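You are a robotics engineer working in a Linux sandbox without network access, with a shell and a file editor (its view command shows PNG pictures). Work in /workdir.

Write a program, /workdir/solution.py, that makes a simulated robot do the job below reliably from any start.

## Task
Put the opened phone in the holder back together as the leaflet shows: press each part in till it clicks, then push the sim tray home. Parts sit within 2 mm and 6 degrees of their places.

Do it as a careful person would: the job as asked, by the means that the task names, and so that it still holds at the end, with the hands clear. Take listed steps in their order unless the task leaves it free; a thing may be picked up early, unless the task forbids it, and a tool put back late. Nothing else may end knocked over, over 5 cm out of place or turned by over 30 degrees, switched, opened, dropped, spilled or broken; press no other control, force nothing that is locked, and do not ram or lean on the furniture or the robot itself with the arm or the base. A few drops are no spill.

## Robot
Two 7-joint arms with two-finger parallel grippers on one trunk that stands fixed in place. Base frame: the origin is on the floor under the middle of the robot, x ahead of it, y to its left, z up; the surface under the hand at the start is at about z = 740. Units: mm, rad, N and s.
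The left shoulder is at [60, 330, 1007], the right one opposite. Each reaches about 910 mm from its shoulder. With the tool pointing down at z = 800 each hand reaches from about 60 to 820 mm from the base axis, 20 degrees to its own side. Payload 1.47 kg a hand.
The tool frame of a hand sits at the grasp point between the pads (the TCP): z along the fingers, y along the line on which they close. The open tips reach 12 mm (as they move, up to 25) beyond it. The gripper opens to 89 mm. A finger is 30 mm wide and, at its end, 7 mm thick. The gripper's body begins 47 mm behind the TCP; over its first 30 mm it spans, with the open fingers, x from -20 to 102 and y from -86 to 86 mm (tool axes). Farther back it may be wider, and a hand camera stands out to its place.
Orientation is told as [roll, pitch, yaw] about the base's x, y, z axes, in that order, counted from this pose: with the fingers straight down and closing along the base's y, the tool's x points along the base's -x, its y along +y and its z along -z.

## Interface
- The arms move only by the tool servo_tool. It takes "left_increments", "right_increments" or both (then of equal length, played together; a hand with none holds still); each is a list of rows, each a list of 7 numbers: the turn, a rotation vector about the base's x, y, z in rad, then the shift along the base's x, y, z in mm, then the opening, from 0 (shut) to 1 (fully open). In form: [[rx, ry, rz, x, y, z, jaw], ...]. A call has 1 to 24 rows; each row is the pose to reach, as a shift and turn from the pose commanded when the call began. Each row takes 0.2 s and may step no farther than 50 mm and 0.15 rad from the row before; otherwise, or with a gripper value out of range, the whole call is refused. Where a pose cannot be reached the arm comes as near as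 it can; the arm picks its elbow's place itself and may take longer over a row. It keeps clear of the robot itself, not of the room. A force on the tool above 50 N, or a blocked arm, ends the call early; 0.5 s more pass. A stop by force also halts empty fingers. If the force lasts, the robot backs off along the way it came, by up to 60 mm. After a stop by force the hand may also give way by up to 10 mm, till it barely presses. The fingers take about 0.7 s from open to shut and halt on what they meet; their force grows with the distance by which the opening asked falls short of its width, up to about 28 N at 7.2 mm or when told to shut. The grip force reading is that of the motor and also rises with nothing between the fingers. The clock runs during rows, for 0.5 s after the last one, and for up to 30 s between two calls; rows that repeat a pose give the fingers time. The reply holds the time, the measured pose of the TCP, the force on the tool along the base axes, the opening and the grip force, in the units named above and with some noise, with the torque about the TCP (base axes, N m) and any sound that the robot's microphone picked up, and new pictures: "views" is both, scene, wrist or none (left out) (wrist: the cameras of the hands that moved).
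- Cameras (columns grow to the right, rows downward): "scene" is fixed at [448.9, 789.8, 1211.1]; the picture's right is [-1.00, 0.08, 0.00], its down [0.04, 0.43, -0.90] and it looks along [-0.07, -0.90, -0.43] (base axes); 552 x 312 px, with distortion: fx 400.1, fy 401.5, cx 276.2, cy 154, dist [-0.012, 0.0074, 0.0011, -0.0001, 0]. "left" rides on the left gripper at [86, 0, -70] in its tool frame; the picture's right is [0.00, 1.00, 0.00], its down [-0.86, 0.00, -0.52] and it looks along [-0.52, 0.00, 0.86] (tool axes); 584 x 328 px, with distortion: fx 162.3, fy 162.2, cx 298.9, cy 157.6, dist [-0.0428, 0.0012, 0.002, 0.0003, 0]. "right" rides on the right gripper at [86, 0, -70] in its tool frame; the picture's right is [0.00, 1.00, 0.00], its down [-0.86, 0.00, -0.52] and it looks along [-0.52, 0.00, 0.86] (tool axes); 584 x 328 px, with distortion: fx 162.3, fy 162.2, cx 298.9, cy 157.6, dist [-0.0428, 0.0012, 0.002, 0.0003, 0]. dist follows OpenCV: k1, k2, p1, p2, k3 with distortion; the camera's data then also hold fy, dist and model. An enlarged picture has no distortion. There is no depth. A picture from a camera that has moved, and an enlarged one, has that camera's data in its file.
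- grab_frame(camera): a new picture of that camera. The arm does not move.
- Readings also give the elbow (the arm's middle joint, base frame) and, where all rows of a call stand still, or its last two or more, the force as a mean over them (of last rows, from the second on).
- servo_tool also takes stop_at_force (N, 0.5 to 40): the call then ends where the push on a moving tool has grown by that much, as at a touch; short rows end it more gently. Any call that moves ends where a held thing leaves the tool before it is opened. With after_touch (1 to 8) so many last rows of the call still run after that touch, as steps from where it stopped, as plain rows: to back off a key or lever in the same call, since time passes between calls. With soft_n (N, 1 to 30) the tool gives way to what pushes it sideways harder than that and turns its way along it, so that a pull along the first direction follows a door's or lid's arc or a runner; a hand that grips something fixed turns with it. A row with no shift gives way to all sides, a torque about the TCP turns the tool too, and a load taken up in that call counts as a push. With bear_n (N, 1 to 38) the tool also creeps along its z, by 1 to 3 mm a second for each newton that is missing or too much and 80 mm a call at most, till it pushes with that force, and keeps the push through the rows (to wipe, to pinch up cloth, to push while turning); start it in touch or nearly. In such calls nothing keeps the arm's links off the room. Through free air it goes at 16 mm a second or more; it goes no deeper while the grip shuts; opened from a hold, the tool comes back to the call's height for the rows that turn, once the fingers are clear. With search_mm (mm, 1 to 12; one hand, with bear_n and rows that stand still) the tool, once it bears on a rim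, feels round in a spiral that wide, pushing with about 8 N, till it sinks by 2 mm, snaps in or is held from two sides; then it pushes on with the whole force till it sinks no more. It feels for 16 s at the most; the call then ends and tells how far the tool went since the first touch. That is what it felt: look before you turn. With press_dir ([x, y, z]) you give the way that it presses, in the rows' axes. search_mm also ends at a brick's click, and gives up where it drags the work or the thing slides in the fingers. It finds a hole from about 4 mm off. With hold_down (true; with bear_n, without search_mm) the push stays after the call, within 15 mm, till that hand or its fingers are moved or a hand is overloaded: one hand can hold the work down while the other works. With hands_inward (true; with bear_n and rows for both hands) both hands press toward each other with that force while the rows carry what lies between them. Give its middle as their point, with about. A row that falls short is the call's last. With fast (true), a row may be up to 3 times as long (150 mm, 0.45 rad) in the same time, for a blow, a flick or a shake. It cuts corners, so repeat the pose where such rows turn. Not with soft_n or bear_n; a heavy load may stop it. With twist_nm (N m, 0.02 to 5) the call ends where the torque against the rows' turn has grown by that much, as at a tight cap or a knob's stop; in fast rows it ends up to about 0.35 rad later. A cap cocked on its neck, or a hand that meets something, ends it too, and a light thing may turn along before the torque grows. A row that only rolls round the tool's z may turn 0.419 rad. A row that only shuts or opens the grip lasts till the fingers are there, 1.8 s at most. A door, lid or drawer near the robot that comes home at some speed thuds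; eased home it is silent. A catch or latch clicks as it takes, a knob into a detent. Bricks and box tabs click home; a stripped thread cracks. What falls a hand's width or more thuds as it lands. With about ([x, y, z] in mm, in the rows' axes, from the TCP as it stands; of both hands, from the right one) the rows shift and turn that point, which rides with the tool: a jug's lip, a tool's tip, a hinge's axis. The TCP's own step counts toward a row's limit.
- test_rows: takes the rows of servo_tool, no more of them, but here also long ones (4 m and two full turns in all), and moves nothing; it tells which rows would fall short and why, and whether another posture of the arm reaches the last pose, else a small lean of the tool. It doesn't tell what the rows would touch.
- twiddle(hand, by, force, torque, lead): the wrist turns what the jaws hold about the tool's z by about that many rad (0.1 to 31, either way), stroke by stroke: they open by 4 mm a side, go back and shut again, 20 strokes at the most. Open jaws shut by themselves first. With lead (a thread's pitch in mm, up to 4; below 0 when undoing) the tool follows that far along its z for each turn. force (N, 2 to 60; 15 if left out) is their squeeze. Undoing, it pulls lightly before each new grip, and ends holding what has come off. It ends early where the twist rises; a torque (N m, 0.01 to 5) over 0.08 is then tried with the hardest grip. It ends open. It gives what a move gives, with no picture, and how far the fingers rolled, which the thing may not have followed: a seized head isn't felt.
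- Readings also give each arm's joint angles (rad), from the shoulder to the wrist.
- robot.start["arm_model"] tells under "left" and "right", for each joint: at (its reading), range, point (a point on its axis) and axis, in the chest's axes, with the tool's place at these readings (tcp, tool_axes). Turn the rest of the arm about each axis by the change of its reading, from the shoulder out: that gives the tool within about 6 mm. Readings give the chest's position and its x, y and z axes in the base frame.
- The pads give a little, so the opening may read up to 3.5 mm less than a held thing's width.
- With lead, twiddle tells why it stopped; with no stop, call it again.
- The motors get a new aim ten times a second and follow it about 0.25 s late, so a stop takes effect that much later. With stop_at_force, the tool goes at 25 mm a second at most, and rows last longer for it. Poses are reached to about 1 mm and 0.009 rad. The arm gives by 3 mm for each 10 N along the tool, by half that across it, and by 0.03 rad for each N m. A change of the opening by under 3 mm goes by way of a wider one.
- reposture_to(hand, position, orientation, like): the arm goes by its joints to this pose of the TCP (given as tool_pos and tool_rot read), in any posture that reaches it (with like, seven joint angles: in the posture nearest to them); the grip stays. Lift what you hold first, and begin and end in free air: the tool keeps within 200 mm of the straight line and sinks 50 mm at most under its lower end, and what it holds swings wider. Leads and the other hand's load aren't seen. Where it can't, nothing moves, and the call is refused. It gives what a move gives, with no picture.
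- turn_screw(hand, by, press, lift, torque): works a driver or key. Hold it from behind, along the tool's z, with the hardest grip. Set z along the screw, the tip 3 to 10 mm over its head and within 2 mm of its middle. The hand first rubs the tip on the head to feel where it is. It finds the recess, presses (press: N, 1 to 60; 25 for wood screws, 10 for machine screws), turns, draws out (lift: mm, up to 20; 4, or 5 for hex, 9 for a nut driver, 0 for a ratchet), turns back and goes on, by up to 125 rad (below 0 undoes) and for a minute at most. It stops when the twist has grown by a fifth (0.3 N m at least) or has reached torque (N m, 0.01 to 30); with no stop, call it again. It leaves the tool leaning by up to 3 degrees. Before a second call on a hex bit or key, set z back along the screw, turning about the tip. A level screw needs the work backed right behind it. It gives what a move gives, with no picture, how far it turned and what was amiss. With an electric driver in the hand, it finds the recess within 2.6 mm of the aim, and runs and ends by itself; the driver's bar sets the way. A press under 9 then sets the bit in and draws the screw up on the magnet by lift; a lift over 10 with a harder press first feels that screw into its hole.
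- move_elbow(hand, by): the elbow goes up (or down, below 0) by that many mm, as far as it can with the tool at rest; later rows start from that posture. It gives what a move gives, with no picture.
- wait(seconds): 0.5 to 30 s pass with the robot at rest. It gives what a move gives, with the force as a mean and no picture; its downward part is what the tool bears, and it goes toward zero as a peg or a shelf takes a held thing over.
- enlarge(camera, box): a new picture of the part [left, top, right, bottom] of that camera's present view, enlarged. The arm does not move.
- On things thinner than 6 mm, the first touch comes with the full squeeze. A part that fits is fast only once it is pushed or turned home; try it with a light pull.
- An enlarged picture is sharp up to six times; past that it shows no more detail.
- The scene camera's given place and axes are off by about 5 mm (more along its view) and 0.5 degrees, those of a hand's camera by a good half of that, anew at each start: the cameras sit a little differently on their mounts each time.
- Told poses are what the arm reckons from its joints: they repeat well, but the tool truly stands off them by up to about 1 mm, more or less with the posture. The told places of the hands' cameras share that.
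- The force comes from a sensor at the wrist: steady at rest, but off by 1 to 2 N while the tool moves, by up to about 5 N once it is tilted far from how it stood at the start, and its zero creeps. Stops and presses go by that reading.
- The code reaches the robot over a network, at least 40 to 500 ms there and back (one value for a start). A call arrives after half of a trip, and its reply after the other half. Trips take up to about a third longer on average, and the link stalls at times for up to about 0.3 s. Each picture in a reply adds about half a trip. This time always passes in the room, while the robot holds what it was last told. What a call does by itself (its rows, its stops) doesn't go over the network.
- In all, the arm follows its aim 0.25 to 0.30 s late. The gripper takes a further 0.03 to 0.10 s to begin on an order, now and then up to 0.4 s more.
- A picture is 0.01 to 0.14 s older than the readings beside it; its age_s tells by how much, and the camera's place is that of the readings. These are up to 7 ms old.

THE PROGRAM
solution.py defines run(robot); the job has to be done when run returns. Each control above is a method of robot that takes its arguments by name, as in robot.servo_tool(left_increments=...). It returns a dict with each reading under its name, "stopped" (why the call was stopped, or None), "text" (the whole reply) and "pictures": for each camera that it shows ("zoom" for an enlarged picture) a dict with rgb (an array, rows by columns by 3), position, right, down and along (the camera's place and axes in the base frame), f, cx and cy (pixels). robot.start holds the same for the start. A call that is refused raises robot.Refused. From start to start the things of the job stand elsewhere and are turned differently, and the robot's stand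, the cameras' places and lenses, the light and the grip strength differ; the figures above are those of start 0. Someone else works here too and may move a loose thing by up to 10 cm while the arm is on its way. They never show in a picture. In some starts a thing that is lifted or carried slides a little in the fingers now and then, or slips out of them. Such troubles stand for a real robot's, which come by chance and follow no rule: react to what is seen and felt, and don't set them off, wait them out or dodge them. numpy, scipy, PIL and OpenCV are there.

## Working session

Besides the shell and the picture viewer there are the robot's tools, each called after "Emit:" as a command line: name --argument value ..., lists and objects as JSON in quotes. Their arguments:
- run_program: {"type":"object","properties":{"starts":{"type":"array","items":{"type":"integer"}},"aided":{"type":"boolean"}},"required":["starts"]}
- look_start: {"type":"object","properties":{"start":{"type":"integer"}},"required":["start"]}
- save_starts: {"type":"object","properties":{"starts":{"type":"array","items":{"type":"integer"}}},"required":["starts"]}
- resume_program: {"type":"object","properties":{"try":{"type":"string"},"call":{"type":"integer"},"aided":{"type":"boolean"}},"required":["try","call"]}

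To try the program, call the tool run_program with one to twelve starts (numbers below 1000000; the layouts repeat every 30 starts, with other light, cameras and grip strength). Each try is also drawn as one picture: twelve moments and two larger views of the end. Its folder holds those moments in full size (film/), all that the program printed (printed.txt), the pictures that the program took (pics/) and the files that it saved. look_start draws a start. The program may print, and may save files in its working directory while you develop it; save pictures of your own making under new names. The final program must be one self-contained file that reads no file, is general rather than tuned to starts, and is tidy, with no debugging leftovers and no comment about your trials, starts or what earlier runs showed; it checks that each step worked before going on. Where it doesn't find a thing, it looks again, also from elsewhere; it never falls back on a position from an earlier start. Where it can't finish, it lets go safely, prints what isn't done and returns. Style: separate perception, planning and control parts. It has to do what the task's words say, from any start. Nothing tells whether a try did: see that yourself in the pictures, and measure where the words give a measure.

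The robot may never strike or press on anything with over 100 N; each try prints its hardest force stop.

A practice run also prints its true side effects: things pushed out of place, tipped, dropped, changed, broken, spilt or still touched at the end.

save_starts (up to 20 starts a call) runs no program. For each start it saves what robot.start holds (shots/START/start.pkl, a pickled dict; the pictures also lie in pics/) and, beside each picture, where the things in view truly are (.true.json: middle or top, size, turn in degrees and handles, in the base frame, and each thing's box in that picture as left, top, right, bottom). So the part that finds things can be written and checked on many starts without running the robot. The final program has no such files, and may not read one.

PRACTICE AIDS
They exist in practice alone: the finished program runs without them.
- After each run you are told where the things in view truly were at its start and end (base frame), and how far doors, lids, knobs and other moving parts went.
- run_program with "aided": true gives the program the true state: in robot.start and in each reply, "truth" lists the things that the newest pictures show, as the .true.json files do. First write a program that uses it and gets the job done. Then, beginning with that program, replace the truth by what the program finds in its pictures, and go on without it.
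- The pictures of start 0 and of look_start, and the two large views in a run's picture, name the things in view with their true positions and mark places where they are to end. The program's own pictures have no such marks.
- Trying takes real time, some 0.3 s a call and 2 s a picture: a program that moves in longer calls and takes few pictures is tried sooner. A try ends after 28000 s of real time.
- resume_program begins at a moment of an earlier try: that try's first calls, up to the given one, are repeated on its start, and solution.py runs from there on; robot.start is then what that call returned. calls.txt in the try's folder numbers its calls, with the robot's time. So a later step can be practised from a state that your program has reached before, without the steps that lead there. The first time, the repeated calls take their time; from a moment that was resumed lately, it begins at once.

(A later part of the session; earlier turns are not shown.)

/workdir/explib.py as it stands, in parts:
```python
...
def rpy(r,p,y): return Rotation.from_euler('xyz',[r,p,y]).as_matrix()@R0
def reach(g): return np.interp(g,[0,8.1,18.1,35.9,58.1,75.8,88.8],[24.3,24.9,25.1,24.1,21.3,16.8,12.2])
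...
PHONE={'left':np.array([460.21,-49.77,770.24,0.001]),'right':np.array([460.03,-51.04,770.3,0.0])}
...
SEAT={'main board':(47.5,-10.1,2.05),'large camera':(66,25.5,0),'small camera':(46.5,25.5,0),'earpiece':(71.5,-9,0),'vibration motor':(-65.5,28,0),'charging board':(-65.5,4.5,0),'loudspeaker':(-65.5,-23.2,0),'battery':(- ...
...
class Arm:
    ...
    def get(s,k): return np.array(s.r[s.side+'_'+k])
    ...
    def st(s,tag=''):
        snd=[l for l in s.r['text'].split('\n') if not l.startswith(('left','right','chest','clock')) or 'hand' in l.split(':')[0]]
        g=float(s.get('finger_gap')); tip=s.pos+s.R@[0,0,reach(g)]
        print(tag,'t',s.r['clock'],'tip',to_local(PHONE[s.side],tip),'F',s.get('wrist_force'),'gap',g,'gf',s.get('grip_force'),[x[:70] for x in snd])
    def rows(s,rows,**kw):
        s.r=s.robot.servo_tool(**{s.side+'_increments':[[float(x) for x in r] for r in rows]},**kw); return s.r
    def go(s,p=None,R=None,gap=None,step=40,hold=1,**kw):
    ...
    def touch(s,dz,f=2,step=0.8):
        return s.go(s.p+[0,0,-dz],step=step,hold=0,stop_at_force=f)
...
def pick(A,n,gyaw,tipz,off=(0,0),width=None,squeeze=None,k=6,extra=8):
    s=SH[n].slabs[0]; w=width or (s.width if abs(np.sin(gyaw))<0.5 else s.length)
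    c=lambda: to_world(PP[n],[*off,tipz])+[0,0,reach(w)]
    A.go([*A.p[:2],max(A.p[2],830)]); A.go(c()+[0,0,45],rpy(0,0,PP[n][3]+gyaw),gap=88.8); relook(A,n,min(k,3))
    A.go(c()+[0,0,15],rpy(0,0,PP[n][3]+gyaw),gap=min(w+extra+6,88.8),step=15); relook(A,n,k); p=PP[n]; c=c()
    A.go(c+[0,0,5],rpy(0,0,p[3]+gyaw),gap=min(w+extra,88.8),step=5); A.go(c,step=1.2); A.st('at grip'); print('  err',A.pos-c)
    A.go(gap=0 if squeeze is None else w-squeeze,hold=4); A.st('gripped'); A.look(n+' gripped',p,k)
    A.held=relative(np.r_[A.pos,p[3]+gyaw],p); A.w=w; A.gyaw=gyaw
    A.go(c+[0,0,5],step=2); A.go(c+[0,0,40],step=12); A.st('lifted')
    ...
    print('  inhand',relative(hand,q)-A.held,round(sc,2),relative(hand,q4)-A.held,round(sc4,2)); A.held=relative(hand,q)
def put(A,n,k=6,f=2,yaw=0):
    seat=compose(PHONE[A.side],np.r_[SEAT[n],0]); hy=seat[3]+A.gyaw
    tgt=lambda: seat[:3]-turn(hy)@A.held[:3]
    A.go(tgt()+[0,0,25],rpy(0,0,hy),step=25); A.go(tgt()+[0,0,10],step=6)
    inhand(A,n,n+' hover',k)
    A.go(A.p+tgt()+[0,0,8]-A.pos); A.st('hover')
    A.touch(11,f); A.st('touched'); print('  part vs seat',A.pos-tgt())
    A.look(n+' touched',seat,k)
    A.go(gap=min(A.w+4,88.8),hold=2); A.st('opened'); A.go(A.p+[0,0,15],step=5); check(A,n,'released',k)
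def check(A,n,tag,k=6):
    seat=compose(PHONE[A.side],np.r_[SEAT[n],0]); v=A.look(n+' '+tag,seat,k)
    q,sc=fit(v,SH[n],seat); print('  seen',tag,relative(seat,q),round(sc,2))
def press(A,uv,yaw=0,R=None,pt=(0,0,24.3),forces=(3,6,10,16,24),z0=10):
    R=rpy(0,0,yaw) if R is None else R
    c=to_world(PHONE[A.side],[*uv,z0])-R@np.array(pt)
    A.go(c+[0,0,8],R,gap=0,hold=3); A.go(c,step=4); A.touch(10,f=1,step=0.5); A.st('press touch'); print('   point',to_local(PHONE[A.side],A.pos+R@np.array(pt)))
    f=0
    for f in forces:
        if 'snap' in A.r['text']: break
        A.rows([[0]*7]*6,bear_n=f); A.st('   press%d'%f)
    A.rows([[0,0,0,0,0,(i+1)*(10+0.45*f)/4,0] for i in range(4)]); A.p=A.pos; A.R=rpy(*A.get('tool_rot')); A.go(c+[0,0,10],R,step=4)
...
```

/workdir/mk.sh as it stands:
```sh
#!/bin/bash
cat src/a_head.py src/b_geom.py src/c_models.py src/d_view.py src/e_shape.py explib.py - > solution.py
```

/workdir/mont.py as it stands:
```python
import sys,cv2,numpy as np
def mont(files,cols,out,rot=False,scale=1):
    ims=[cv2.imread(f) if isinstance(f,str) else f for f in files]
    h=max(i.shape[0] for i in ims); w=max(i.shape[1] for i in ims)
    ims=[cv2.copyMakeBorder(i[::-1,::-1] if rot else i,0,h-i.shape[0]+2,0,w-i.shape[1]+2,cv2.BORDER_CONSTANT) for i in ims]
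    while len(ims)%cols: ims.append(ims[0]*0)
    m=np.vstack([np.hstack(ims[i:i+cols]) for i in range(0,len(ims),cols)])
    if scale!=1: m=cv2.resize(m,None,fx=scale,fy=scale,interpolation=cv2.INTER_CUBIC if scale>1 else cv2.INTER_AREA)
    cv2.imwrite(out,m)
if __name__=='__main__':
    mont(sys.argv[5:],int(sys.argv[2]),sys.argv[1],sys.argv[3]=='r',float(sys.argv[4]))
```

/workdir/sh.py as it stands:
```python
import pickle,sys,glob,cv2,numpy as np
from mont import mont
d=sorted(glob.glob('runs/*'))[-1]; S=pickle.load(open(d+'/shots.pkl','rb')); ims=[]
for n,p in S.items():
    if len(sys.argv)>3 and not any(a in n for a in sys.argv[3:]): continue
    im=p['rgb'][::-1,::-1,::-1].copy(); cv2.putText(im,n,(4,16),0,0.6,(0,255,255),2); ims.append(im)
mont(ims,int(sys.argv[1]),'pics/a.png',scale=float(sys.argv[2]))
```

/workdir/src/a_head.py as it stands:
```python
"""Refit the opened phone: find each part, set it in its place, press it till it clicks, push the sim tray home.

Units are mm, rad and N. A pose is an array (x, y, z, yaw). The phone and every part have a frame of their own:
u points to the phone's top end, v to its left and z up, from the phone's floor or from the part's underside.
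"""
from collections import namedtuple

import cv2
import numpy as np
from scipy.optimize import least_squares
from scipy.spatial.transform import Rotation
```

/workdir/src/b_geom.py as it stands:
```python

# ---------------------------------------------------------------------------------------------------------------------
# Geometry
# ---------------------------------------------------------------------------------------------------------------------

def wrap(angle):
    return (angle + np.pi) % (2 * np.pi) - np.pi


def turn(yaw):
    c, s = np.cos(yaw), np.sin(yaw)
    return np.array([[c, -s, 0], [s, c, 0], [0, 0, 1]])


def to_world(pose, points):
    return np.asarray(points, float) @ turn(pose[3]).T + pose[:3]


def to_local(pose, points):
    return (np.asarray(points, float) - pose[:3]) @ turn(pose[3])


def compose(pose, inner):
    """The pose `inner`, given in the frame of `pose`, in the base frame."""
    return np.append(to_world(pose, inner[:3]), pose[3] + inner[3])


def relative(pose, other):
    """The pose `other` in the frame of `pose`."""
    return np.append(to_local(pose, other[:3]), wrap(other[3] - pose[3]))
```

Emit:
run_program --starts '[0]' --aided true

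```text
start 0: the program ran to its end; ended at 348 s after 235 calls; force stops 0; side effects: none; picture: runs/011_start0/film.png
truly, at the start (base frame, mm): loaded sim tray middle [342.0, -291.0, 755.0], turned -69.0 degrees; green main board middle [481.0, 265.0, 755.0], turned -80.0 degrees; large silver camera middle [493.0, 196.0, 757.0], turned -80.0 degrees; small gold camera middle [503.0, 142.0, 756.0], turned -80.0 degrees; black earpiece middle [444.0, 131.0, 756.0], turned -80.0 degrees; blue charging board middle [363.0, 244.0, 756.0], turned -80.0 degrees; grey loudspeaker middle [375.0, 175.0, 756.0], turned -80.0 degrees; silver phone battery middle [480.0, -243.0, 756.0], turned -69.0 degrees; orange ribbon link middle [425.0, 235.0, 754.0], turned 10.0 degrees; black board shield middle [398.0, -274.0, 755.0], turned -69.0 degrees; teal back cover middle [468.0, -376.0, 759.0], turned -69.0 degrees; blue small parts mat middle [431.0, 200.0, 747.0], turned -80.0 degrees; opened teal phone middle [460.0, -50.0, 772.0], turned -90.0 degrees; blue large parts mat middle [450.0, -327.0, 750.0], turned -69.0 degrees; phone leaflet middle [788.0, 53.0, 873.0], turned -99.0 degrees
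truly, at the end (base frame, mm): loaded sim tray middle [342.0, -291.0, 755.0], turned -69.0 degrees; green main board middle [481.0, 265.0, 755.0], turned -80.0 degrees; large silver camera middle [493.0, 196.0, 757.0], turned -79.0 degrees; small gold camera middle [503.0, 142.0, 756.0], turned -79.0 degrees; black earpiece middle [445.0, 131.0, 756.0], turned -80.0 degrees; blue charging board middle [395.0, -46.0, 773.0], turned -90.0 degrees; grey loudspeaker middle [395.0, -73.0, 772.0], turned -89.0 degrees; silver phone battery middle [480.0, -243.0, 756.0], turned -69.0 degrees; orange ribbon link middle [425.0, 235.0, 754.0], turned 10.0 degrees; black board shield middle [398.0, -274.0, 755.0], turned -69.0 degrees; teal back cover middle [468.0, -376.0, 759.0], turned -69.0 degrees; opened teal phone middle [460.0, -50.0, 772.0], turned -90.0 degrees; blue large parts mat middle [450.0, -327.0, 750.0], turned -69.0 degrees; blue small parts mat middle [432.0, 200.0, 747.0], turned -80.0 degrees; phone leaflet middle [788.0, 53.0, 873.0], turned -99.0 degrees
0.   -0.  ] 0.94
at grip t 266.8 tip [-97.22 292.77 -16.82] F [-0.1 -0.3  0.4] gap 25.5 gf 0.1 []
  err [-0.04 -0.3  -0.04]
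gripped t 268.7 tip [-97.22 292.77 -17.24] F [ 0.  -0.3  0.2] gap 18.1 gf 5.7 []
lifted t 272.1 tip [-97.02 292.67  23.16] F [ 0.  -0.1  0. ] gap 18.1 gf 6.3 []
  inhand [ 0.23 -0.31  0.    0.01] 0.72 [ 0.52 -0.33 -0.31  0.01] 0.76
hover t 278.5 tip [-65.91   3.84   6.66] F [ 0.  -0.3  0.3] gap 18.1 gf 6.2 []
touched t 280.2 tip [-65.81   3.84   5.06] F [-0.1 -0.2  0.4] gap 18.1 gf 5.6 ['stopped in row 5 (left hand): the force on the tool changed by as much']
  part vs seat [ 0.09 -0.15  6.3 ]
opened t 282.0 tip [-65.81   3.84   5.25] F [-0.3 -0.4  0.3] gap 21.5 gf 0.0 []
  seen released [ 0.23  0.93  0.   -0.  ] 0.72
press touch t 292.1 tip [-65.31   4.74   5.06] F [-0.1 -0.2  0.6] gap 0.0 gf 21.6 ['stopped in row 12 (left hand): the force on the tool changed by as muc']
   point [-65.31   4.74   5.06]
   press3 t 294.0 tip [-65.31   4.64   4.96] F [-0.5  0.5  2.9] gap 0.0 gf 22.0 []
   press6 t 295.9 tip [-65.21   4.64   4.96] F [-1.2  1.4  4.8] gap 0.0 gf 21.8 []
   press10 t 297.9 tip [-65.21   4.64   4.86] F [-2.7  3.   8.9] gap 0.0 gf 22.3 []
   press16 t 299.8 tip [-65.01   4.54   4.66] F [-5.1  5.9 16.8] gap 0.0 gf 22.1 []
   press24 t 301.7 tip [-65.01   4.54   4.56] F [-6.   8.5 24. ] gap 0.0 gf 22.3 []
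  seen pressed [ 1.56 -0.17  0.    0.  ] 0.65
===== loudspeaker
  relook loudspeaker [ 0.1  -0.24  0.    0.  ] 0.92
  relook loudspeaker [-0.25  0.35  0.    0.  ] 1.0
at grip t 317.4 tip [-84.69 224.65 -13.72] F [ 0.  -0.2  0.1] gap 25.5 gf 0.0 []
  err [ 0.1  -0.03  0.2 ]
gripped t 319.4 tip [-84.69 224.65 -14.14] F [ 0.  -0.2  0.1] gap 18.1 gf 5.7 []
lifted t 322.8 tip [-84.79 224.65  26.06] F [ 0.1 -0.2 -0.1] gap 18.1 gf 5.5 []
  inhand [ 0.65 -0.26  0.    0.  ] 0.87 [ 0.86 -0.27 -0.26 -0.  ] 0.87
hover t 328.7 tip [-65.43 -23.46   9.86] F [ 0.1 -0.2  0.1] gap 18.1 gf 5.2 []
touched t 331.1 tip [-65.23 -23.76   5.16] F [ 0.1 -0.2  0.4] gap 18.1 gf 4.8 ['stopped in row 8 (left hand): the force on the tool changed by as much']
  part vs seat [0.43 0.13 3.36]
opened t 333.0 tip [-65.23 -23.76   5.35] F [ 0.  -0.3  0.1] gap 21.5 gf 0.1 []
  seen released [0.06 1.39 0.   0.02] 0.69
press touch t 342.9 tip [-66.03 -23.06   4.86] F [ 0.1 -0.2  0.1] gap 0.0 gf 23.1 ['heard: snap', 'stopped in row 12 (left hand): the force on the tool changed by as muc']
   point [-66.03 -23.06   4.86]
  seen pressed [ 1.02 -0.18  0.    0.01] 0.95
```

```bash
cd /workdir && grep -E "=====|at grip|gripped|lifted|err" runs/011_start0/printed.txt | cut -c1-200; python3 sh.py 4 0.6 gripped hover
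```

```text
===== main board
at grip t 15.0 tip [ 20.5  314.25 -16.68] F [-0.1  0.   0.1] gap 41.1 gf 0.0 []
  err [-0.38 -0.34 -0.32]
gripped t 16.9 tip [ 20.4  314.25 -17.39] F [0.  0.1 0.6] gap 33.3 gf 3.5 []
lifted t 20.3 tip [ 21.01 315.15  22.79] F [-0.2  0.3  0. ] gap 31.1 gf 0.1 []
===== large camera
at grip t 66.9 tip [ 33.44 246.14 -13.79] F [0.  0.1 0.1] gap 22.6 gf 0.0 []
  err [0.01 0.22 0.16]
gripped t 68.9 tip [ 33.64 246.04 -12.53] F [-0.9  0.3  3. ] gap 12.6 gf 0.6 []
lifted t 72.2 tip [ 32.94 246.24  25.47] F [ 0.1  0.2 -0.1] gap 12.6 gf 0.0 []
===== small camera
at grip t 114.6 tip [ 43.88 191.43 -14.21] F [0. 0. 0.] gap 20.4 gf 0.1 []
  err [ 0.66 -0.58  0.12]
gripped t 116.7 tip [ 44.88 191.33 -11.46] F [0.2 0.3 3.6] gap 3.0 gf 0.1 []
lifted t 120.1 tip [ 43.18 192.33  25.42] F [-0.1 -0.2  0.1] gap 10.0 gf 0.1 []
===== earpiece
at grip t 165.2 tip [-16.03 181.59 -15.08] F [-0.1 -0.2  0.3] gap 15.2 gf 0.0 []
  err [-0.28  0.39  0.38]
gripped t 171.8 tip [-15.13 180.79 -12.9 ] F [-0.4  0.2  4.7] gap 2.2 gf 0.2 []
lifted t 175.1 tip [-16.33 181.09  25.  ] F [ 0.1 -0.2  0.2] gap 4.8 gf 0.1 []
===== vibration motor
at grip t 218.7 tip [-74.84 170.14 -15.63] F [-0.1 -0.4  0. ] gap 17.8 gf 0.1 []
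  err [-0.37 -0.21 -0.14]
gripped t 220.6 tip [-74.84 170.04 -15.36] F [ 0.  -0.5  0.4] gap 9.2 gf 3.7 []
lifted t 223.9 tip [-74.24 170.14  24.54] F [ 0.  -0.2  0. ] gap 9.2 gf 3.8 []
===== charging board
at grip t 266.8 tip [-97.22 292.77 -16.82] F [-0.1 -0.3  0.4] gap 25.5 gf 0.1 []
  err [-0.04 -0.3  -0.04]
gripped t 268.7 tip [-97.22 292.77 -17.24] F [ 0.  -0.3  0.2] gap 18.1 gf 5.7 []
lifted t 272.1 tip [-97.02 292.67  23.16] F [ 0.  -0.1  0. ] gap 18.1 gf 6.3 []
===== loudspeaker
at grip t 317.4 tip [-84.69 224.65 -13.72] F [ 0.  -0.2  0.1] gap 25.5 gf 0.0 []
  err [ 0.1  -0.03  0.2 ]
gripped t 319.4 tip [-84.69 224.65 -14.14] F [ 0.  -0.2  0.1] gap 18.1 gf 5.7 []
lifted t 322.8 tip [-84.79 224.65  26.06] F [ 0.1 -0.2 -0.1] gap 18.1 gf 5.5 []
```

View /workdir/pics/a.png

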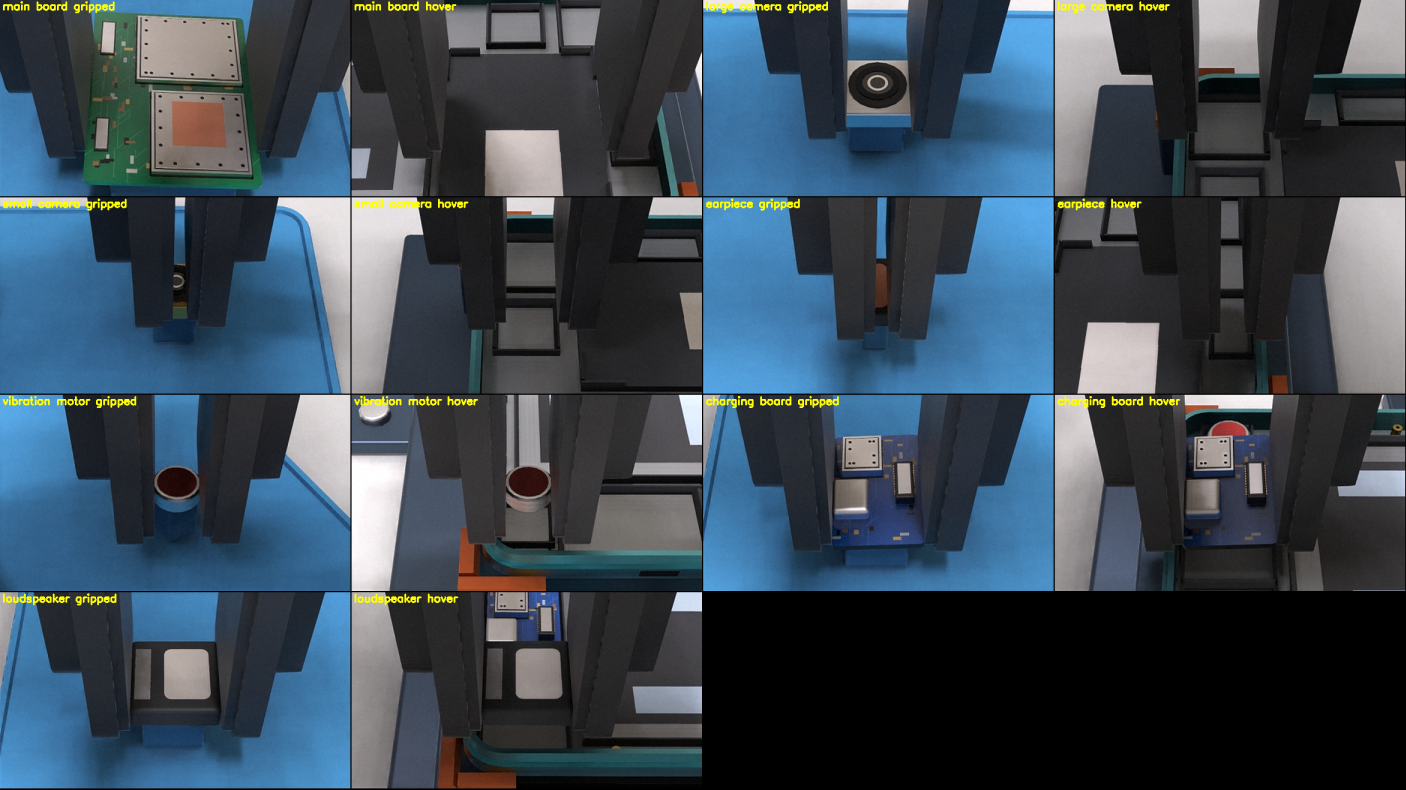

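```bash
cd /workdir
./mk.sh <<'E'
def run(robot):
    L=Arm(robot,'left'); Rr=Arm(robot,'right')
    Rr.go([400,-400,1000])
    P=PHONE['left']; W=lambda u,v,z,g:to_world(P,[u,v,z+reach(g)])
    L.go(W(-12,-37,30,20),gap=20)
    # rim top with one finger
    L.go(W(-12,-36+14.5,9,20),step=6); L.touch(8,1,0.5); L.st('rim top'); top=to_local(P,L.pos)[2]-reach(20)
    L.go(W(-12,-36+14.5,9,20),step=6)
    for d in (0.5,1,1.5,2,2.5,3,3.6):
        L.go(W(-12,-33,9,20),step=4); L.go(W(-12,-33,top-d,20),step=1)
        L.go(L.p+[0,9,0],step=0.5,hold=0,stop_at_force=1); q=to_local(P,L.pos); g=float(L.get('finger_gap'))
        print('inner depth %.2f'%(top-(q[2]-reach(20))),'face %.2f'%(q[1]-g/2+37.05),L.get('wrist_force'),g,L.r['stopped'] is not None)
        L.go(L.p+[0,-2,0],step=1); L.go(W(-12,-33,9,20),step=4)
    for d in (0.5,1,2,3.6):
        L.go(W(-12,-58,9,20),step=6); L.go(W(-12,-58,top-d,20),step=1)
        L.go(L.p+[0,9,0],step=0.5,hold=0,stop_at_force=1); q=to_local(P,L.pos); g=float(L.get('finger_gap'))
        print('outer depth %.2f'%(top-(q[2]-reach(20))),'thick %.2f'%(-37.05-q[1]-g/2),L.get('wrist_force'),g,L.r['stopped'] is not None)
        L.go(L.p+[0,-2,0],step=1); L.go(W(-12,-58,9,20),step=4)
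    L.go(W(-12,-58,20,20),rpy(0,0,np.pi/2))
    for d in (0.5,1,2,3.6,6):
        L.go(W(-12,-54.5,9,20),step=6); L.go(W(-12,-54.5,top-d,20),step=1)
        L.go(L.p+[0,9,0],step=0.5,hold=0,stop_at_force=1); q=to_local(P,L.pos); g=float(L.get('finger_gap'))
        print('side depth %.2f'%(top-(q[2]-reach(20))),'half %.2f'%(-37.05-q[1]),L.get('wrist_force'),g,L.r['stopped'] is not None)
        L.go(L.p+[0,-2,0],step=1); L.go(W(-12,-54.5,9,20),step=4)
    L.go(W(-12,-58,30,20))
    print(L.r['text'])
E
```

```text
(no output)
```

Emit:
run_program --starts '[0]' --aided true

```text
start 0: the program ran to its end; ended at 170 s after 87 calls; force stops 0; side effects: none; picture: runs/012_start0/film.png
truly, at the start (base frame, mm): loaded sim tray middle [342.0, -291.0, 755.0], turned -69.0 degrees; green main board middle [481.0, 265.0, 755.0], turned -80.0 degrees; large silver camera middle [493.0, 196.0, 757.0], turned -80.0 degrees; small gold camera middle [503.0, 142.0, 756.0], turned -80.0 degrees; black earpiece middle [444.0, 131.0, 756.0], turned -80.0 degrees; blue charging board middle [363.0, 244.0, 756.0], turned -80.0 degrees; grey loudspeaker middle [375.0, 175.0, 756.0], turned -80.0 degrees; silver phone battery middle [480.0, -243.0, 756.0], turned -69.0 degrees; orange ribbon link middle [425.0, 235.0, 754.0], turned 10.0 degrees; black board shield middle [398.0, -274.0, 755.0], turned -69.0 degrees; teal back cover middle [468.0, -376.0, 759.0], turned -69.0 degrees; blue small parts mat middle [431.0, 200.0, 747.0], turned -80.0 degrees; opened teal phone middle [460.0, -50.0, 772.0], turned -90.0 degrees; blue large parts mat middle [450.0, -327.0, 750.0], turned -69.0 degrees; phone leaflet middle [788.0, 53.0, 873.0],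 turned -99.0 degrees
truly, at the end (base frame, mm): loaded sim tray middle [342.0, -291.0, 755.0], turned -69.0 degrees; green main board middle [481.0, 265.0, 755.0], turned -80.0 degrees; large silver camera middle [493.0, 196.0, 757.0], turned -80.0 degrees; small gold camera middle [503.0, 142.0, 756.0], turned -80.0 degrees; black earpiece middle [444.0, 131.0, 756.0], turned -80.0 degrees; blue charging board middle [363.0, 244.0, 756.0], turned -80.0 degrees; grey loudspeaker middle [375.0, 175.0, 756.0], turned -80.0 degrees; silver phone battery middle [480.0, -243.0, 756.0], turned -69.0 degrees; orange ribbon link middle [425.0, 235.0, 754.0], turned 10.0 degrees; black board shield middle [398.0, -274.0, 755.0], turned -69.0 degrees; teal back cover middle [468.0, -376.0, 759.0], turned -69.0 degrees; opened teal phone middle [460.0, -50.0, 772.0], turned -90.0 degrees; blue large parts mat middle [450.0, -327.0, 750.0], turned -69.0 degrees; blue small parts mat middle [431.0, 200.0, 747.0], turned -80.0 degrees; phone leaflet middle [788.0, 53.0, 873.0], turned -99.0 degrees
rim top t 9.6 tip [-12.23 -21.32   5.07] F [0.  0.1 0.9] gap 20.0 gf 0.1 ['stopped in row 10 (left hand): the force on the tool changed by as muc']
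inner depth 0.60 face 1.93 [-0.1 -0.3  0. ] 20.0 True
inner depth 0.30 face 2.33 [-0.3  0.   0.6] 20.0 True
inner depth 2.10 face 1.43 [ 0.  -0.3 -0.3] 20.0 True
inner depth 2.00 face 1.33 [-0.3 -0.5  0.1] 20.0 True
inner depth 2.60 face 1.53 [-0.3 -0.3  0. ] 20.0 True
inner depth 3.10 face 1.33 [ 0.1 -0.3  0. ] 20.0 True
inner depth 3.00 face 1.53 [ 0.2 -0.4  0. ] 20.0 True
outer depth 0.50 thick 4.97 [-0.3  0.2  0.6] 20.0 True
outer depth 0.80 thick 5.57 [-0.3 -0.1  1. ] 20.0 True
outer depth 2.50 thick 6.07 [ 0.  -0.6  0. ] 20.0 True
outer depth 3.20 thick 6.07 [-0.2 -0.6  0.1] 20.0 True
side depth 0.60 half 13.87 [-0.2 -0.3  0.1] 20.0 True
side depth 1.80 half 13.77 [-0.1 -0.3  0. ] 20.0 True
side depth 1.70 half 13.67 [ 0.1 -0.5 -0.2] 20.0 True
side depth 3.10 half 15.07 [ 0.1 -0.4  0.1] 20.0 True
side depth 6.90 half 15.17 [-0.1 -0.6  0.2] 20.0 True
clock: 169.6
left_tool_pos: [447.9, -107.9, 825.2]
left_tool_rot: [0.0, 0.003, 1.571]
left_wrist_force: [0.0, -0.2, 0.1]
left_moment: [0.04, 0.0, 0.0]
left_finger_gap: 20.0
left_grip_force: 0.1
left_joint angles: [1.508, 0.723, -0.822, 1.695, 0.616, 1.0, -1.105]
left_elbow: [112.0, 112.0, 1203.1]
right_tool_pos: [400.0, -400.3, 999.6]
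right_tool_rot: [-0.002, 0.0, 0.002]
right_wrist_force: [-0.3, 0.1, 0.1]
right_moment: [-0.02, -0.05, 0.0]
right_finger_gap: 88.8
right_grip_force: 0.0
right_joint angles: [1.025, -0.852, -0.916, 2.321, -0.646, 1.457, -2.742]
right_elbow: [-8.1, -521.9, 1224.1]
left joints allow a turn about the tool's z of: [2.269, -4.363]
chest position: [0.1, -0.0, 1006.9]
chest axes: [[1.0, 0.0, 0.0], [0.0, 1.0, 0.0], [0.0, 0.0, 1.0]]
```

```bash
cd /workdir && head -17 runs/009_start0/printed.txt
./mk.sh <<'E'
def run(robot):
    L=Arm(robot,'left'); Rr=Arm(robot,'right')
    Rr.go([400,-400,1000])
    rng=np.random.default_rng(0)
    L.go([470,200,850],gap=20)
    def rel(rows,**kw):
        L.rows([[0,0,0,*r,L.jaw] for r in rows],**kw); L.p=L.p+rows[-1]; return L.pos-L.p
    for name,hold in (('hop3',0),('hop3',2)):
        E=[]
        for i in range(8):
            d=rng.uniform(-1,1,3); E.append(rel([d+[0,0,3],d]+[d]*hold))
        print(name,hold,np.array(E).T)
    E=[]
    for i in range(8):
        d=np.zeros(3); E.append(rel([d+[0,0,3],d,d]))
    print('same',np.array(E).T)
    E=[]
    for i in range(8):
        d=np.array([0.15,0,0]); E.append(rel([d+[0,0,3],d,d]))
    print('x.15',np.array(E).T)
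    E=[]
    for i in range(8):
        d=np.array([0,0,-0.15]); E.append(rel([d+[0,0,3],d,d]))
    print('z.15',np.array(E).T)
    E=[]
    for i in range(8):
        d=rng.uniform(-1,1,3); E.append(rel([d+[0,0,8],d,d]))
    print('hop8',np.array(E).T)
    E=[]
    for i in range(6):
        d=np.zeros(3); E.append(rel([d,d,d,d,d]))
    print('rest',np.array(E).T)
E
```

```text
0.2 [-0.2 -0.2 -0.5]
0.2 [-0.4 -0.2 -0.5]
0.2 [-0.6 -0.2 -0.5]
-0.4 [-0.2 -0.2 -0.5]
-0.2 [ 0.  -0.2 -0.5]
0.5 [-0.5 -0.2 -0.5]
-0.5 [ 0.  -0.2 -0.5]
1 [ 0.1  0.  -0.6]
-1 [ 0.2 -0.2 -0.8]
2 [ 0.1 -0.4 -0.6]
-2 [-0.4 -0.5 -0.4]
4 [-0.4 -0.2 -0.8]
-4 [-0.2 -0.2 -0.5]
z [ 0.1 -0.2  0. ]
z [ 0.  -0.2  0.1]
z [-0.1 -0.3  0.1]
z [0.1 0.2 0. ]
```

Emit:
run_program --starts '[0]' --aided true

```text
start 0: the program ran to its end; ended at 78 s after 56 calls; force stops 0; side effects: none; picture: runs/013_start0/film.png
truly, at the start (base frame, mm): loaded sim tray middle [342.0, -291.0, 755.0], turned -69.0 degrees; green main board middle [481.0, 265.0, 755.0], turned -80.0 degrees; large silver camera middle [493.0, 196.0, 757.0], turned -80.0 degrees; small gold camera middle [503.0, 142.0, 756.0], turned -80.0 degrees; black earpiece middle [444.0, 131.0, 756.0], turned -80.0 degrees; blue charging board middle [363.0, 244.0, 756.0], turned -80.0 degrees; grey loudspeaker middle [375.0, 175.0, 756.0], turned -80.0 degrees; silver phone battery middle [480.0, -243.0, 756.0], turned -69.0 degrees; orange ribbon link middle [425.0, 235.0, 754.0], turned 10.0 degrees; black board shield middle [398.0, -274.0, 755.0], turned -69.0 degrees; teal back cover middle [468.0, -376.0, 759.0], turned -69.0 degrees; blue small parts mat middle [431.0, 200.0, 747.0], turned -80.0 degrees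; opened teal phone middle [460.0, -50.0, 772.0], turned -90.0 degrees; blue large parts mat middle [450.0, -327.0, 750.0], turned -69.0 degrees; phone leaflet middle [788.0, 53.0, 873.0], turned -99.0 degrees
truly, at the end (base frame, mm): loaded sim tray middle [342.0, -291.0, 755.0], turned -69.0 degrees; green main board middle [481.0, 265.0, 755.0], turned -80.0 degrees; large silver camera middle [493.0, 196.0, 757.0], turned -80.0 degrees; small gold camera middle [503.0, 142.0, 756.0], turned -80.0 degrees; black earpiece middle [444.0, 131.0, 756.0], turned -80.0 degrees; blue charging board middle [363.0, 244.0, 756.0], turned -80.0 degrees; grey loudspeaker middle [375.0, 175.0, 756.0], turned -80.0 degrees; silver phone battery middle [480.0, -243.0, 756.0], turned -69.0 degrees; orange ribbon link middle [425.0, 235.0, 754.0], turned 10.0 degrees; black board shield middle [398.0, -274.0, 755.0], turned -69.0 degrees; teal back cover middle [468.0, -376.0, 759.0], turned -69.0 degrees; blue small parts mat middle [431.0, 200.0, 747.0], turned -80.0 degrees; opened teal phone middle [460.0, -50.0, 772.0], turned -90.0 degrees; blue large parts mat middle [450.0, -327.0, 750.0], turned -69.0 degrees; phone leaflet middle [788.0, 53.0, 873.0], turned -99.0 degrees
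hop3 0 [[ 0.33  0.09  0.08 -0.09 -0.61 -0.16  0.14 -0.2 ]
 [ 0.06 -0.47 -0.23  0.14 -0.12 -0.05  0.3  -0.24]
 [-0.58 -0.51  0.01  0.3  -0.16 -0.44 -0.3  -0.39]]
hop3 2 [[-0.44 -0.1   0.33 -0.22 -0.19 -0.1  -0.09 -0.27]
 [ 0.3   0.12  0.45  0.4  -0.18 -0.23 -0.    0.14]
 [-0.59 -0.19 -0.26 -0.08 -0.55  0.11 -0.17 -0.42]]
same [[-0.27 -0.17 -0.07  0.23 -0.07  0.13 -0.07  0.13]
 [ 0.44 -0.26  0.14  0.14  0.24  0.34 -0.36  0.04]
 [-0.42 -0.22 -0.12 -0.32 -0.32  0.08 -0.02  0.08]]
x.15 [[ 0.28 -0.07 -0.42 -0.37 -0.32 -0.57 -0.72 -0.57]
 [-0.06  0.24  0.24 -0.06  0.14  0.14  0.24  0.14]
 [-0.12 -0.52 -0.02 -0.32 -0.12 -0.32 -0.32 -0.72]]
z.15 [[-0.57 -0.27 -0.17 -0.17 -0.37 -0.57 -0.37 -0.47]
 [ 0.34 -0.06  0.24  0.14 -0.16  0.24  0.04  0.04]
 [-0.37 -0.12  0.13 -0.12 -0.37  0.38  0.43  0.08]]
hop8 [[-0.54 -0.52 -0.29 -0.68 -0.49 -0.55 -0.55 -0.26]
 [-0.22  0.13  0.23  0.46  0.37 -0.03  0.09  0.43]
 [ 0.7   0.39  0.19  0.88  0.6   0.76  0.33  0.37]]
rest [[-0.36 -0.36 -0.36 -0.36 -0.36 -0.36]
 [ 0.43  0.43  0.43  0.43  0.43  0.43]
 [ 0.37  0.37  0.37  0.37  0.37  0.37]]
```

```bash
cd /workdir
python3 - <<'E'
s=open('explib.py').read()
a=s.index('def press(')
s=s[:a]+'''def press(A,uv,forces=(2,4,7,11,16,24),z0=9):
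    R=rpy(0,0.26,0); pt=np.array([-14.5,0,24.3])
    c=to_world(PHONE[A.side],[*uv,z0])-R@pt
    A.go(c+[0,0,8],R,gap=0,hold=3); A.go(c,step=4); A.touch(10,f=1,step=0.5)
    say=lambda t: print('  ',t,to_local(PHONE[A.side],A.pos+R@pt),A.get('wrist_force'),[l for l in A.r['text'].split('\\n') if 'heard' in l])
    say('touch'); f=0
    for f in forces:
        if 'heard' in A.r['text']: break
        A.rows([[0]*7]*6,bear_n=f); say(f)
    A.rows([[0,0,0,0,0,(i+1)*(10+0.45*f)/4,0] for i in range(4)]); A.p=A.pos; A.R=rpy(*A.get('tool_rot')); A.go(c+[0,0,12],rpy(0,0,0),step=4)
def job(A,n,gyaw,tipz,at=None,off=(0,0),squeeze=2,k=6,miss=(0,0,0),**kw):
    print('=====',n); pick(A,n,gyaw,tipz,off=off,squeeze=squeeze,k=k,**kw); put(A,n,k=k,miss=miss)
    for uv in at or [SEAT[n][:2]]: press(A,uv)
    A.go(gap=88,hold=2); check(A,n,'pressed',k)
'''
s=s.replace("def put(A,n,k=6,f=2,yaw=0):\n    seat=compose(PHONE[A.side],np.r_[SEAT[n],0]); hy=seat[3]+A.gyaw","def put(A,n,k=6,f=1.5,miss=(0,0,0)):\n    seat=compose(PHONE[A.side],np.r_[SEAT[n],0])+[*miss[:2],0,miss[2]]; hy=seat[3]+A.gyaw")
s=s.replace("A.go(c,step=1.2); A.st('at grip'); print('  err',A.pos-c)","A.go(c,step=1.2); print('  err',A.pos-c)")
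s=s.replace("; A.st('hover')","").replace("; A.st('opened')","")
s=s.replace("[x[:70] for x in snd]","[x[:30] for x in snd]")
open('explib.py','w').write(s)
E
./mk.sh <<'E'
def run(robot):
    L=Arm(robot,'left'); Rr=Arm(robot,'right')
    Rr.go([400,-300,1000])
    L.go([470,200,850])
    job(L,'main board',np.pi/2,-2.2,[(50,-10)])
    job(L,'large camera',0,0.4)
    job(L,'small camera',0,0.2)
    job(L,'earpiece',np.pi/2,-0.3)
    job(L,'vibration motor',0,-0.2,[(-65.5,24.5)])
    job(L,'charging board',np.pi/2,-2)
    job(L,'loudspeaker',np.pi/2,0.6)
    L.go([450,250,900])
    job(Rr,'battery',0,0.2,k=3,squeeze=3)
    Rr.go([450,-300,900])
    job(L,'ribbon',0,-2.8,[(33.5,4.4),(-59.5,4.4),(-13,4.4)],k=2.5,squeeze=1.5)
    L.go([450,250,900])
    job(Rr,'shield',0,-2.3,[(51,-10)],off=(4,0),k=4)
    job(Rr,'cover',0,0,[(0,0),(55,-5),(-55,0)],k=2,squeeze=4)
E
```

```text
(no output)
```

Emit:
run_program --starts '[0]' --aided true

```text
start 0: the program ran to its end; ended at 549 s after 383 calls; force stops 0; side effects: none; picture: runs/014_start0/film.png
truly, at the start (base frame, mm): loaded sim tray middle [342.0, -291.0, 755.0], turned -69.0 degrees; green main board middle [481.0, 265.0, 755.0], turned -80.0 degrees; large silver camera middle [493.0, 196.0, 757.0], turned -80.0 degrees; small gold camera middle [503.0, 142.0, 756.0], turned -80.0 degrees; black earpiece middle [444.0, 131.0, 756.0], turned -80.0 degrees; blue charging board middle [363.0, 244.0, 756.0], turned -80.0 degrees; grey loudspeaker middle [375.0, 175.0, 756.0], turned -80.0 degrees; silver phone battery middle [480.0, -243.0, 756.0], turned -69.0 degrees; orange ribbon link middle [425.0, 235.0, 754.0], turned 10.0 degrees; black board shield middle [398.0,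 -274.0, 755.0], turned -69.0 degrees; teal back cover middle [468.0, -376.0, 759.0], turned -69.0 degrees; blue small parts mat middle [431.0, 200.0, 747.0], turned -80.0 degrees; opened teal phone middle [460.0, -50.0, 772.0], turned -90.0 degrees; blue large parts mat middle [450.0, -327.0, 750.0], turned -69.0 degrees; phone leaflet middle [788.0, 53.0, 873.0], turned -99.0 degrees
truly, at the end (base frame, mm): loaded sim tray middle [342.0, -291.0, 755.0], turned -69.0 degrees; green main board middle [507.0, -60.0, 773.0], turned -90.0 degrees; large silver camera middle [526.0, -24.0, 773.0], turned -89.0 degrees; blue charging board middle [394.0, -45.0, 772.0], turned -90.0 degrees; grey loudspeaker middle [394.0, -73.0, 772.0], turned -91.0 degrees; silver phone battery middle [447.0, -50.0, 772.0], turned -90.0 degrees; orange ribbon link middle [446.0, -45.0, 774.0], turned -90.0 degrees; black board shield middle [507.0, -60.0, 775.0], turned -90.0 degrees; teal back cover middle [460.0, -50.0, 775.0], turned -90.0 degrees; opened teal phone middle [460.0, -50.0, 772.0], turned -90.0 degrees; blue small parts mat middle [431.0, 200.0, 747.0], turned -80.0 degrees; blue large parts mat middle [450.0, -327.0, 750.0], turned -69.0 degrees; phone leaflet middle [788.0, 53.0, 873.0], turned -99.0 degrees
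  4.48   4.65] [ 0.7 -0.6  1. ] []
   2 [-13.04   4.48   4.65] [ 0.7 -0.5  1.2] []
   4 [-13.04   4.48   4.55] [-0.1  0.2  3.3] []
   7 [-12.94   4.38   4.45] [0.  1.4 6.6] []
   11 [-13.04   4.38   4.15] [-0.5  2.8 11.4] []
   16 [-12.94   4.08   4.05] [-2.9  5.2 17.8] []
   24 [-13.04   3.98   3.95] [-3.3  7.6 26.3] []
  seen pressed [-0.61 -0.13  0.   -0.  ] 0.89
===== shield
  relook shield [ 0.08 -0.09  0.    0.  ] 0.98
  relook shield [ 0.11  0.18  0.   -0.  ] 0.96
  err [-0.43 -0.35 -0.08]
gripped t 439.2 tip [ -58.63 -223.26  -17.98] F [-0.4  0.   0.1] gap 44.8 gf 8.2 []
lifted t 442.6 tip [ -57.93 -223.36   21.52] F [ 0.  -0.4 -0.1] gap 44.8 gf 8.2 []
  inhand [-0.78 -1.47  0.    0.06] 0.55 [-1.77 -1.38  1.01  0.06] 0.56
touched t 450.8 tip [52.07 -8.96  5.92] F [-0.2 -0.6  1. ] gap 44.0 gf 6.4 ['stopped in row 7 (right hand):']
  part vs seat [ 0.28 -0.25  4.1 ]
  seen released [ 1.6   0.41  0.   -0.  ] 0.52
   touch [50.74 -9.76  6.99] [-0.2  0.   1. ] []
   2 [50.74 -9.76  5.69] [ 1.1 -0.4  2. ] ['heard: snap']
  seen pressed [ 0.59  0.02  0.   -0.  ] 0.63
===== cover
  relook cover [ 0.05 -0.05  0.   -0.  ] 0.76
  relook cover [0.15 0.09 0.   0.  ] 0.77
  err [-0.38 -0.06  0.9 ]
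gripped t 480.2 tip [   8.27 -326.16  -12.08] F [-0.7 -0.4  2.7] gap 74.7 gf 14.0 []
lifted t 483.6 tip [   7.77 -325.86   26.72] F [-0.4 -0.4 -0.4] gap 74.7 gf 13.5 []
  inhand [ 1.23 -1.66  0.    0.01] 0.44 [-1.18 -1.52  1.18  0.  ] 0.63
touched t 492.6 tip [-1.53  2.34  6.82] F [ 0.2  0.1 -0.1] gap 74.7 gf 13.2 ['stopped in row 7 (right hand):']
  part vs seat [-0.02  0.63  3.5 ]
  seen released [3.83 0.13 0.   0.02] 0.56
   touch [0.04 0.04 7.99] [-0.7 -0.4 -0.2] []
   2 [-0.16  0.14  7.69] [-0.4 -0.8  2.4] []
   4 [-0.56 -0.36  6.79] [-1.1 -1.6  4.8] ['heard: snap']
   touch [54.94 -4.36  6.99] [ 0.1 -0.2  0.3] []
   2 [55.04 -4.36  6.79] [-0.8 -0.7  2.5] []
   4 [54.94 -4.26  6.69] [ 0.1 -1.   3.9] []
   7 [54.94 -4.16  6.49] [-1.3 -2.5  7.8] []
   11 [54.74 -4.16  6.59] [-1.1 -3.5 11.6] []
   16 [54.74 -4.06  6.49] [-2.7 -5.2 16.4] []
   24 [54.64 -4.16  6.29] [-2.  -5.8 24.4] []
   touch [-54.96   0.74   6.89] [ 0.1 -0.6  0.3] []
   2 [-55.06   0.84   6.69] [-0.8 -1.   2.6] []
   4 [-55.06   0.84   6.59] [ 0.1 -1.8  4.5] []
   7 [-55.06   0.84   6.49] [-0.5 -2.6  7.2] []
   11 [-55.06   0.54   6.29] [-1.4 -2.7 11.7] []
   16 [-55.06   0.64   6.09] [-1.4 -4.5 17. ] []
   24 [-55.16   0.74   5.99] [-2.3 -7.9 26.4] []
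  seen pressed [ 1.29  0.72  0.   -0.  ] 0.78
```

```bash
cd /workdir && grep -vE "relook|lifted" runs/014_start0/printed.txt | cut -c1-130 | sed -n '1,/===== shield/p'; python3 sh.py 4 0.62 released hover
```

```text
===== main board
  err [ 0.03 -0.02  0.08]
gripped t 16.1 tip [ 21.   314.65 -18.09] F [-0.1  0.1  0.3] gap 33.3 gf 4.3 []
  inhand [ 0.32 -0.14  0.   -0.  ] 0.96 [ 0.34 -0.14 -0.03 -0.  ] 0.95
touched t 28.5 tip [ 47.48 -10.18   3.51] F [0.  0.2 0.2] gap 33.3 gf 3.9 ['stopped in row 8 (left hand): ']
  part vs seat [0.07 0.17 3.57]
  seen released [-0.11  1.08  0.   -0.01] 0.48
   touch [50.45 -9.78  5.05] [ 0.3 -0.3  0.5] []
   2 [50.05 -9.98  4.15] [ 0.8 -0.1  1.8] ['heard: snap']
  seen pressed [-0.11  0.23  0.   -0.01] 0.96
===== large camera
  err [-0.53  0.12  0.16]
gripped t 58.9 tip [ 33.14 246.04 -15.38] F [0.  0.  0.1] gap 15.2 gf 4.4 []
  inhand [ 1.13  0.03  0.   -0.03] 0.6 [-0.1   0.07  1.35 -0.04] 0.72
touched t 70.0 tip [64.62 25.11  5.22] F [0.1 0.  0.5] gap 15.2 gf 4.8 ['stopped in row 7 (left hand): ']
  part vs seat [ 0.26 -0.48  4.66]
  seen released [ 1.54 -0.33  0.    0.03] 0.8
   touch [65.98 25.4   6.15] [ 0.7 -0.3  0.9] []
   2 [65.98 25.5   5.05] [-0.1  0.3  2.5] ['heard: snap']
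  seen pressed [ 0.04 -0.39  0.    0.01] 0.95
===== small camera
  err [-0.18 -0.04  0.62]
gripped t 97.3 tip [ 43.18 191.73 -15.11] F [-0.1  0.2 -0.1] gap 11.8 gf 6.8 []
  inhand [ 0.6   0.17  0.   -0.04] 0.85 [ 0.15  0.18  0.47 -0.04] 0.83
touched t 108.3 tip [45.31 24.92  4.99] F [-0.2  0.1  0.8] gap 11.8 gf 6.9 ['stopped in row 8 (left hand): ']
  part vs seat [-0.4  -0.4   4.16]
  seen released [1.63 0.24 0.   0.  ] 0.97
   touch [46.58 25.72  5.75] [ 0.4 -0.5  0.6] []
   2 [46.18 25.62  4.75] [ 1.8 -0.6  2.2] ['heard: snap']
  seen pressed [ 0.03 -0.03  0.    0.  ] 0.99
===== earpiece
  err [ 1.04 -0.12  0.18]
gripped t 137.5 tip [-15.03 180.89 -16.36] F [ 0.1 -0.1  0.1] gap 7.0 gf 5.0 []
  inhand [-0.52  0.12  0.   -0.08] 0.12 [-2.85  0.22  2.26 -0.07] 0.17
touched t 148.5 tip [72.18 -8.8   4.74] F [0.2 0.2 0.4] gap 7.0 gf 5.0 ['stopped in row 6 (left hand): ']
  part vs seat [-0.44 -0.02  4.86]
  seen released [-0.65  0.68  0.    0.02] 0.71
   touch [71.95 -8.9   4.45] [ 0.3 -0.4  0.7] []
   2 [72.05 -8.8   3.35] [ 0.3 -0.6  2.5] ['heard: snap']
  seen pressed [-0.06  0.13  0.    0.03] 0.9
===== vibration motor
  err [-0.11  0.23  0.16]
gripped t 178.8 tip [-74.34 170.54 -16.07] F [ 0.1 -0.3  0.4] gap 9.6 gf 3.4 []
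  inhand [-0.13  0.15  0.   -0.32] 0.78 [ 0.16  0.15 -0.31 -0.29] 0.75
touched t 189.4 tip [-65.58  27.54   5.03] F [ 0.3 -0.1  0.6] gap 9.6 gf 3.1 ['stopped in row 6 (left hand): ']
  part vs seat [-0.16 -0.54  4.96]
  seen released [ 1.39  0.43  0.   -0.22] 0.86
   touch [-65.72  24.44   4.15] [ 0.7 -0.8  0.1] ['heard: snap']
  seen pressed [ 0.05  0.25  0.   -0.03] 0.92
===== charging board
  err [0.79 0.1  0.06]
gripped t 217.5 tip [-96.32 293.47 -17.92] F [ 0.  -0.3  0.1] gap 18.5 gf 5.0 []
  inhand [ 0.79 -0.89  0.    0.01] 0.68 [ 0.53 -0.88  0.28  0.01] 0.66
touched t 228.8 tip [-65.81   3.24   5.18] F [ 0.  -0.1  0.7] gap 18.5 gf 4.9 ['stopped in row 4 (left hand): ']
  part vs seat [-0.21 -0.43  7.1 ]
  seen released [-0.52  1.31  0.    0.01] 0.79
   touch [-64.94   4.33   4.25] [ 0.4 -0.5  1. ] []
   2 [-65.94   4.04   3.45] [-0.2 -0.2  2.5] ['heard: snap']
  seen pressed [-0.24  0.36  0.   -0.  ] 0.78
===== loudspeaker
  err [-0.71 -0.37 -0.2 ]
gripped t 260.5 tip [-85.59 224.56 -15.54] F [ 0.  -0.4  0.2] gap 18.1 gf 5.1 []
  inhand [0.91 0.57 0.   0.  ] 0.98 [0.46 0.58 0.45 0.  ] 1.0
touched t 271.7 tip [-65.63 -24.16   5.06] F [-0.3 -0.3  0.1] gap 18.1 gf 4.6 ['stopped in row 6 (left hand): ']
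  part vs seat [0.05 0.17 4.66]
  seen released [-0.68  1.72  0.   -0.01] 0.67
   touch [-65.67 -22.76   5.65] [ 0.3 -0.5  0.8] []
   2 [-65.97 -22.86   4.75] [ 1.7 -0.8  2.4] ['heard: snap']
  seen pressed [ 0.09  0.23  0.   -0.01] 0.91
===== battery
  err [-0.29  0.08 -0.24]
gripped t 304.4 tip [  20.57 -193.06  -15.6 ] F [-0.3  0.1  0.2] gap 58.1 gf 10.6 []
  inhand [ 0.59 -0.69  0.   -0.  ] 0.63 [-0.01 -0.55  0.5  -0.  ] 0.91
touched t 315.2 tip [-12.63   1.04   5.2 ] F [ 0.1 -0.1  0.2] gap 58.1 gf 10.9 ['stopped in row 6 (right hand):']
  part vs seat [0.7  0.17 5.  ]
  seen released [-1.11 -0.11  0.    0.  ] 0.37
   touch [-11.96  -0.16   5.49] [-0.6 -0.5  0.5] []
   2 [-13.16  -0.06   4.69] [ 0.6 -0.5  1.2] ['heard: snap']
  seen pressed [ 0.76  0.23  0.   -0.  ] 0.89
===== ribbon
  err [ 0.38 -0.3   0.12]
gripped t 347.1 tip [-34.13 283.9  -18.71] F [ 0.  -0.2  0.2] gap 11.8 gf 25.2 []
  inhand [ 1.31 -0.65  0.    0.  ] 0.61 [ 0.72 -0.61  0.96  0.  ] 0.68
touched t 359.4 tip [-14.61   4.78   4.19] F [ 0.  -0.1  0.5] gap 11.8 gf 25.2 ['stopped in row 9 (left hand): ']
  part vs seat [-0.04  0.05  2.46]
  seen released [-0.11  0.27  0.    0.  ] 0.63
   touch [33.76  4.34  4.25] [ 0.3 -0.4  0.6] []
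   2 [33.76  4.14  4.15] [ 0.2 -0.1  2.7] []
   4 [33.76  4.14  4.05] [1.1 0.  3.9] []
   7 [33.66  4.04  3.85] [-0.4  1.3  7.7] []
   11 [33.66  4.04  3.75] [-0.6  2.5 11.1] []
   16 [33.66  4.04  3.85] [-1.2  3.8 16. ] []
   24 [33.66  3.84  3.65] [-3.5  6.7 24.8] []
   touch [-59.84   4.53   4.75] [ 0.6 -0.6  0.7] []
   2 [-59.84   4.53   4.65] [ 0.  -0.2  2.9] []
   4 [-59.84   4.43   4.65] [-0.1  0.2  3.4] []
   7 [-59.84   4.43   4.45] [0.  1.  7.1] []
   11 [-59.94   4.33   4.25] [-0.9  3.  12.6] []
   16 [-59.74   4.13   3.95] [-1.2  4.5 16.3] ['heard: snap']
   touch [-13.04   4.48   4.65] [ 0.7 -0.6  1. ] []
   2 [-13.04   4.48   4.65] [ 0.7 -0.5  1.2] []
   4 [-13.04   4.48   4.55] [-0.1  0.2  3.3] []
   7 [-12.94   4.38   4.45] [0.  1.4 6.6] []
   11 [-13.04   4.38   4.15] [-0.5  2.8 11.4] []
   16 [-12.94   4.08   4.05] [-2.9  5.2 17.8] []
   24 [-13.04   3.98   3.95] [-3.3  7.6 26.3] []
  seen pressed [-0.61 -0.13  0.   -0.  ] 0.89
===== shield
```

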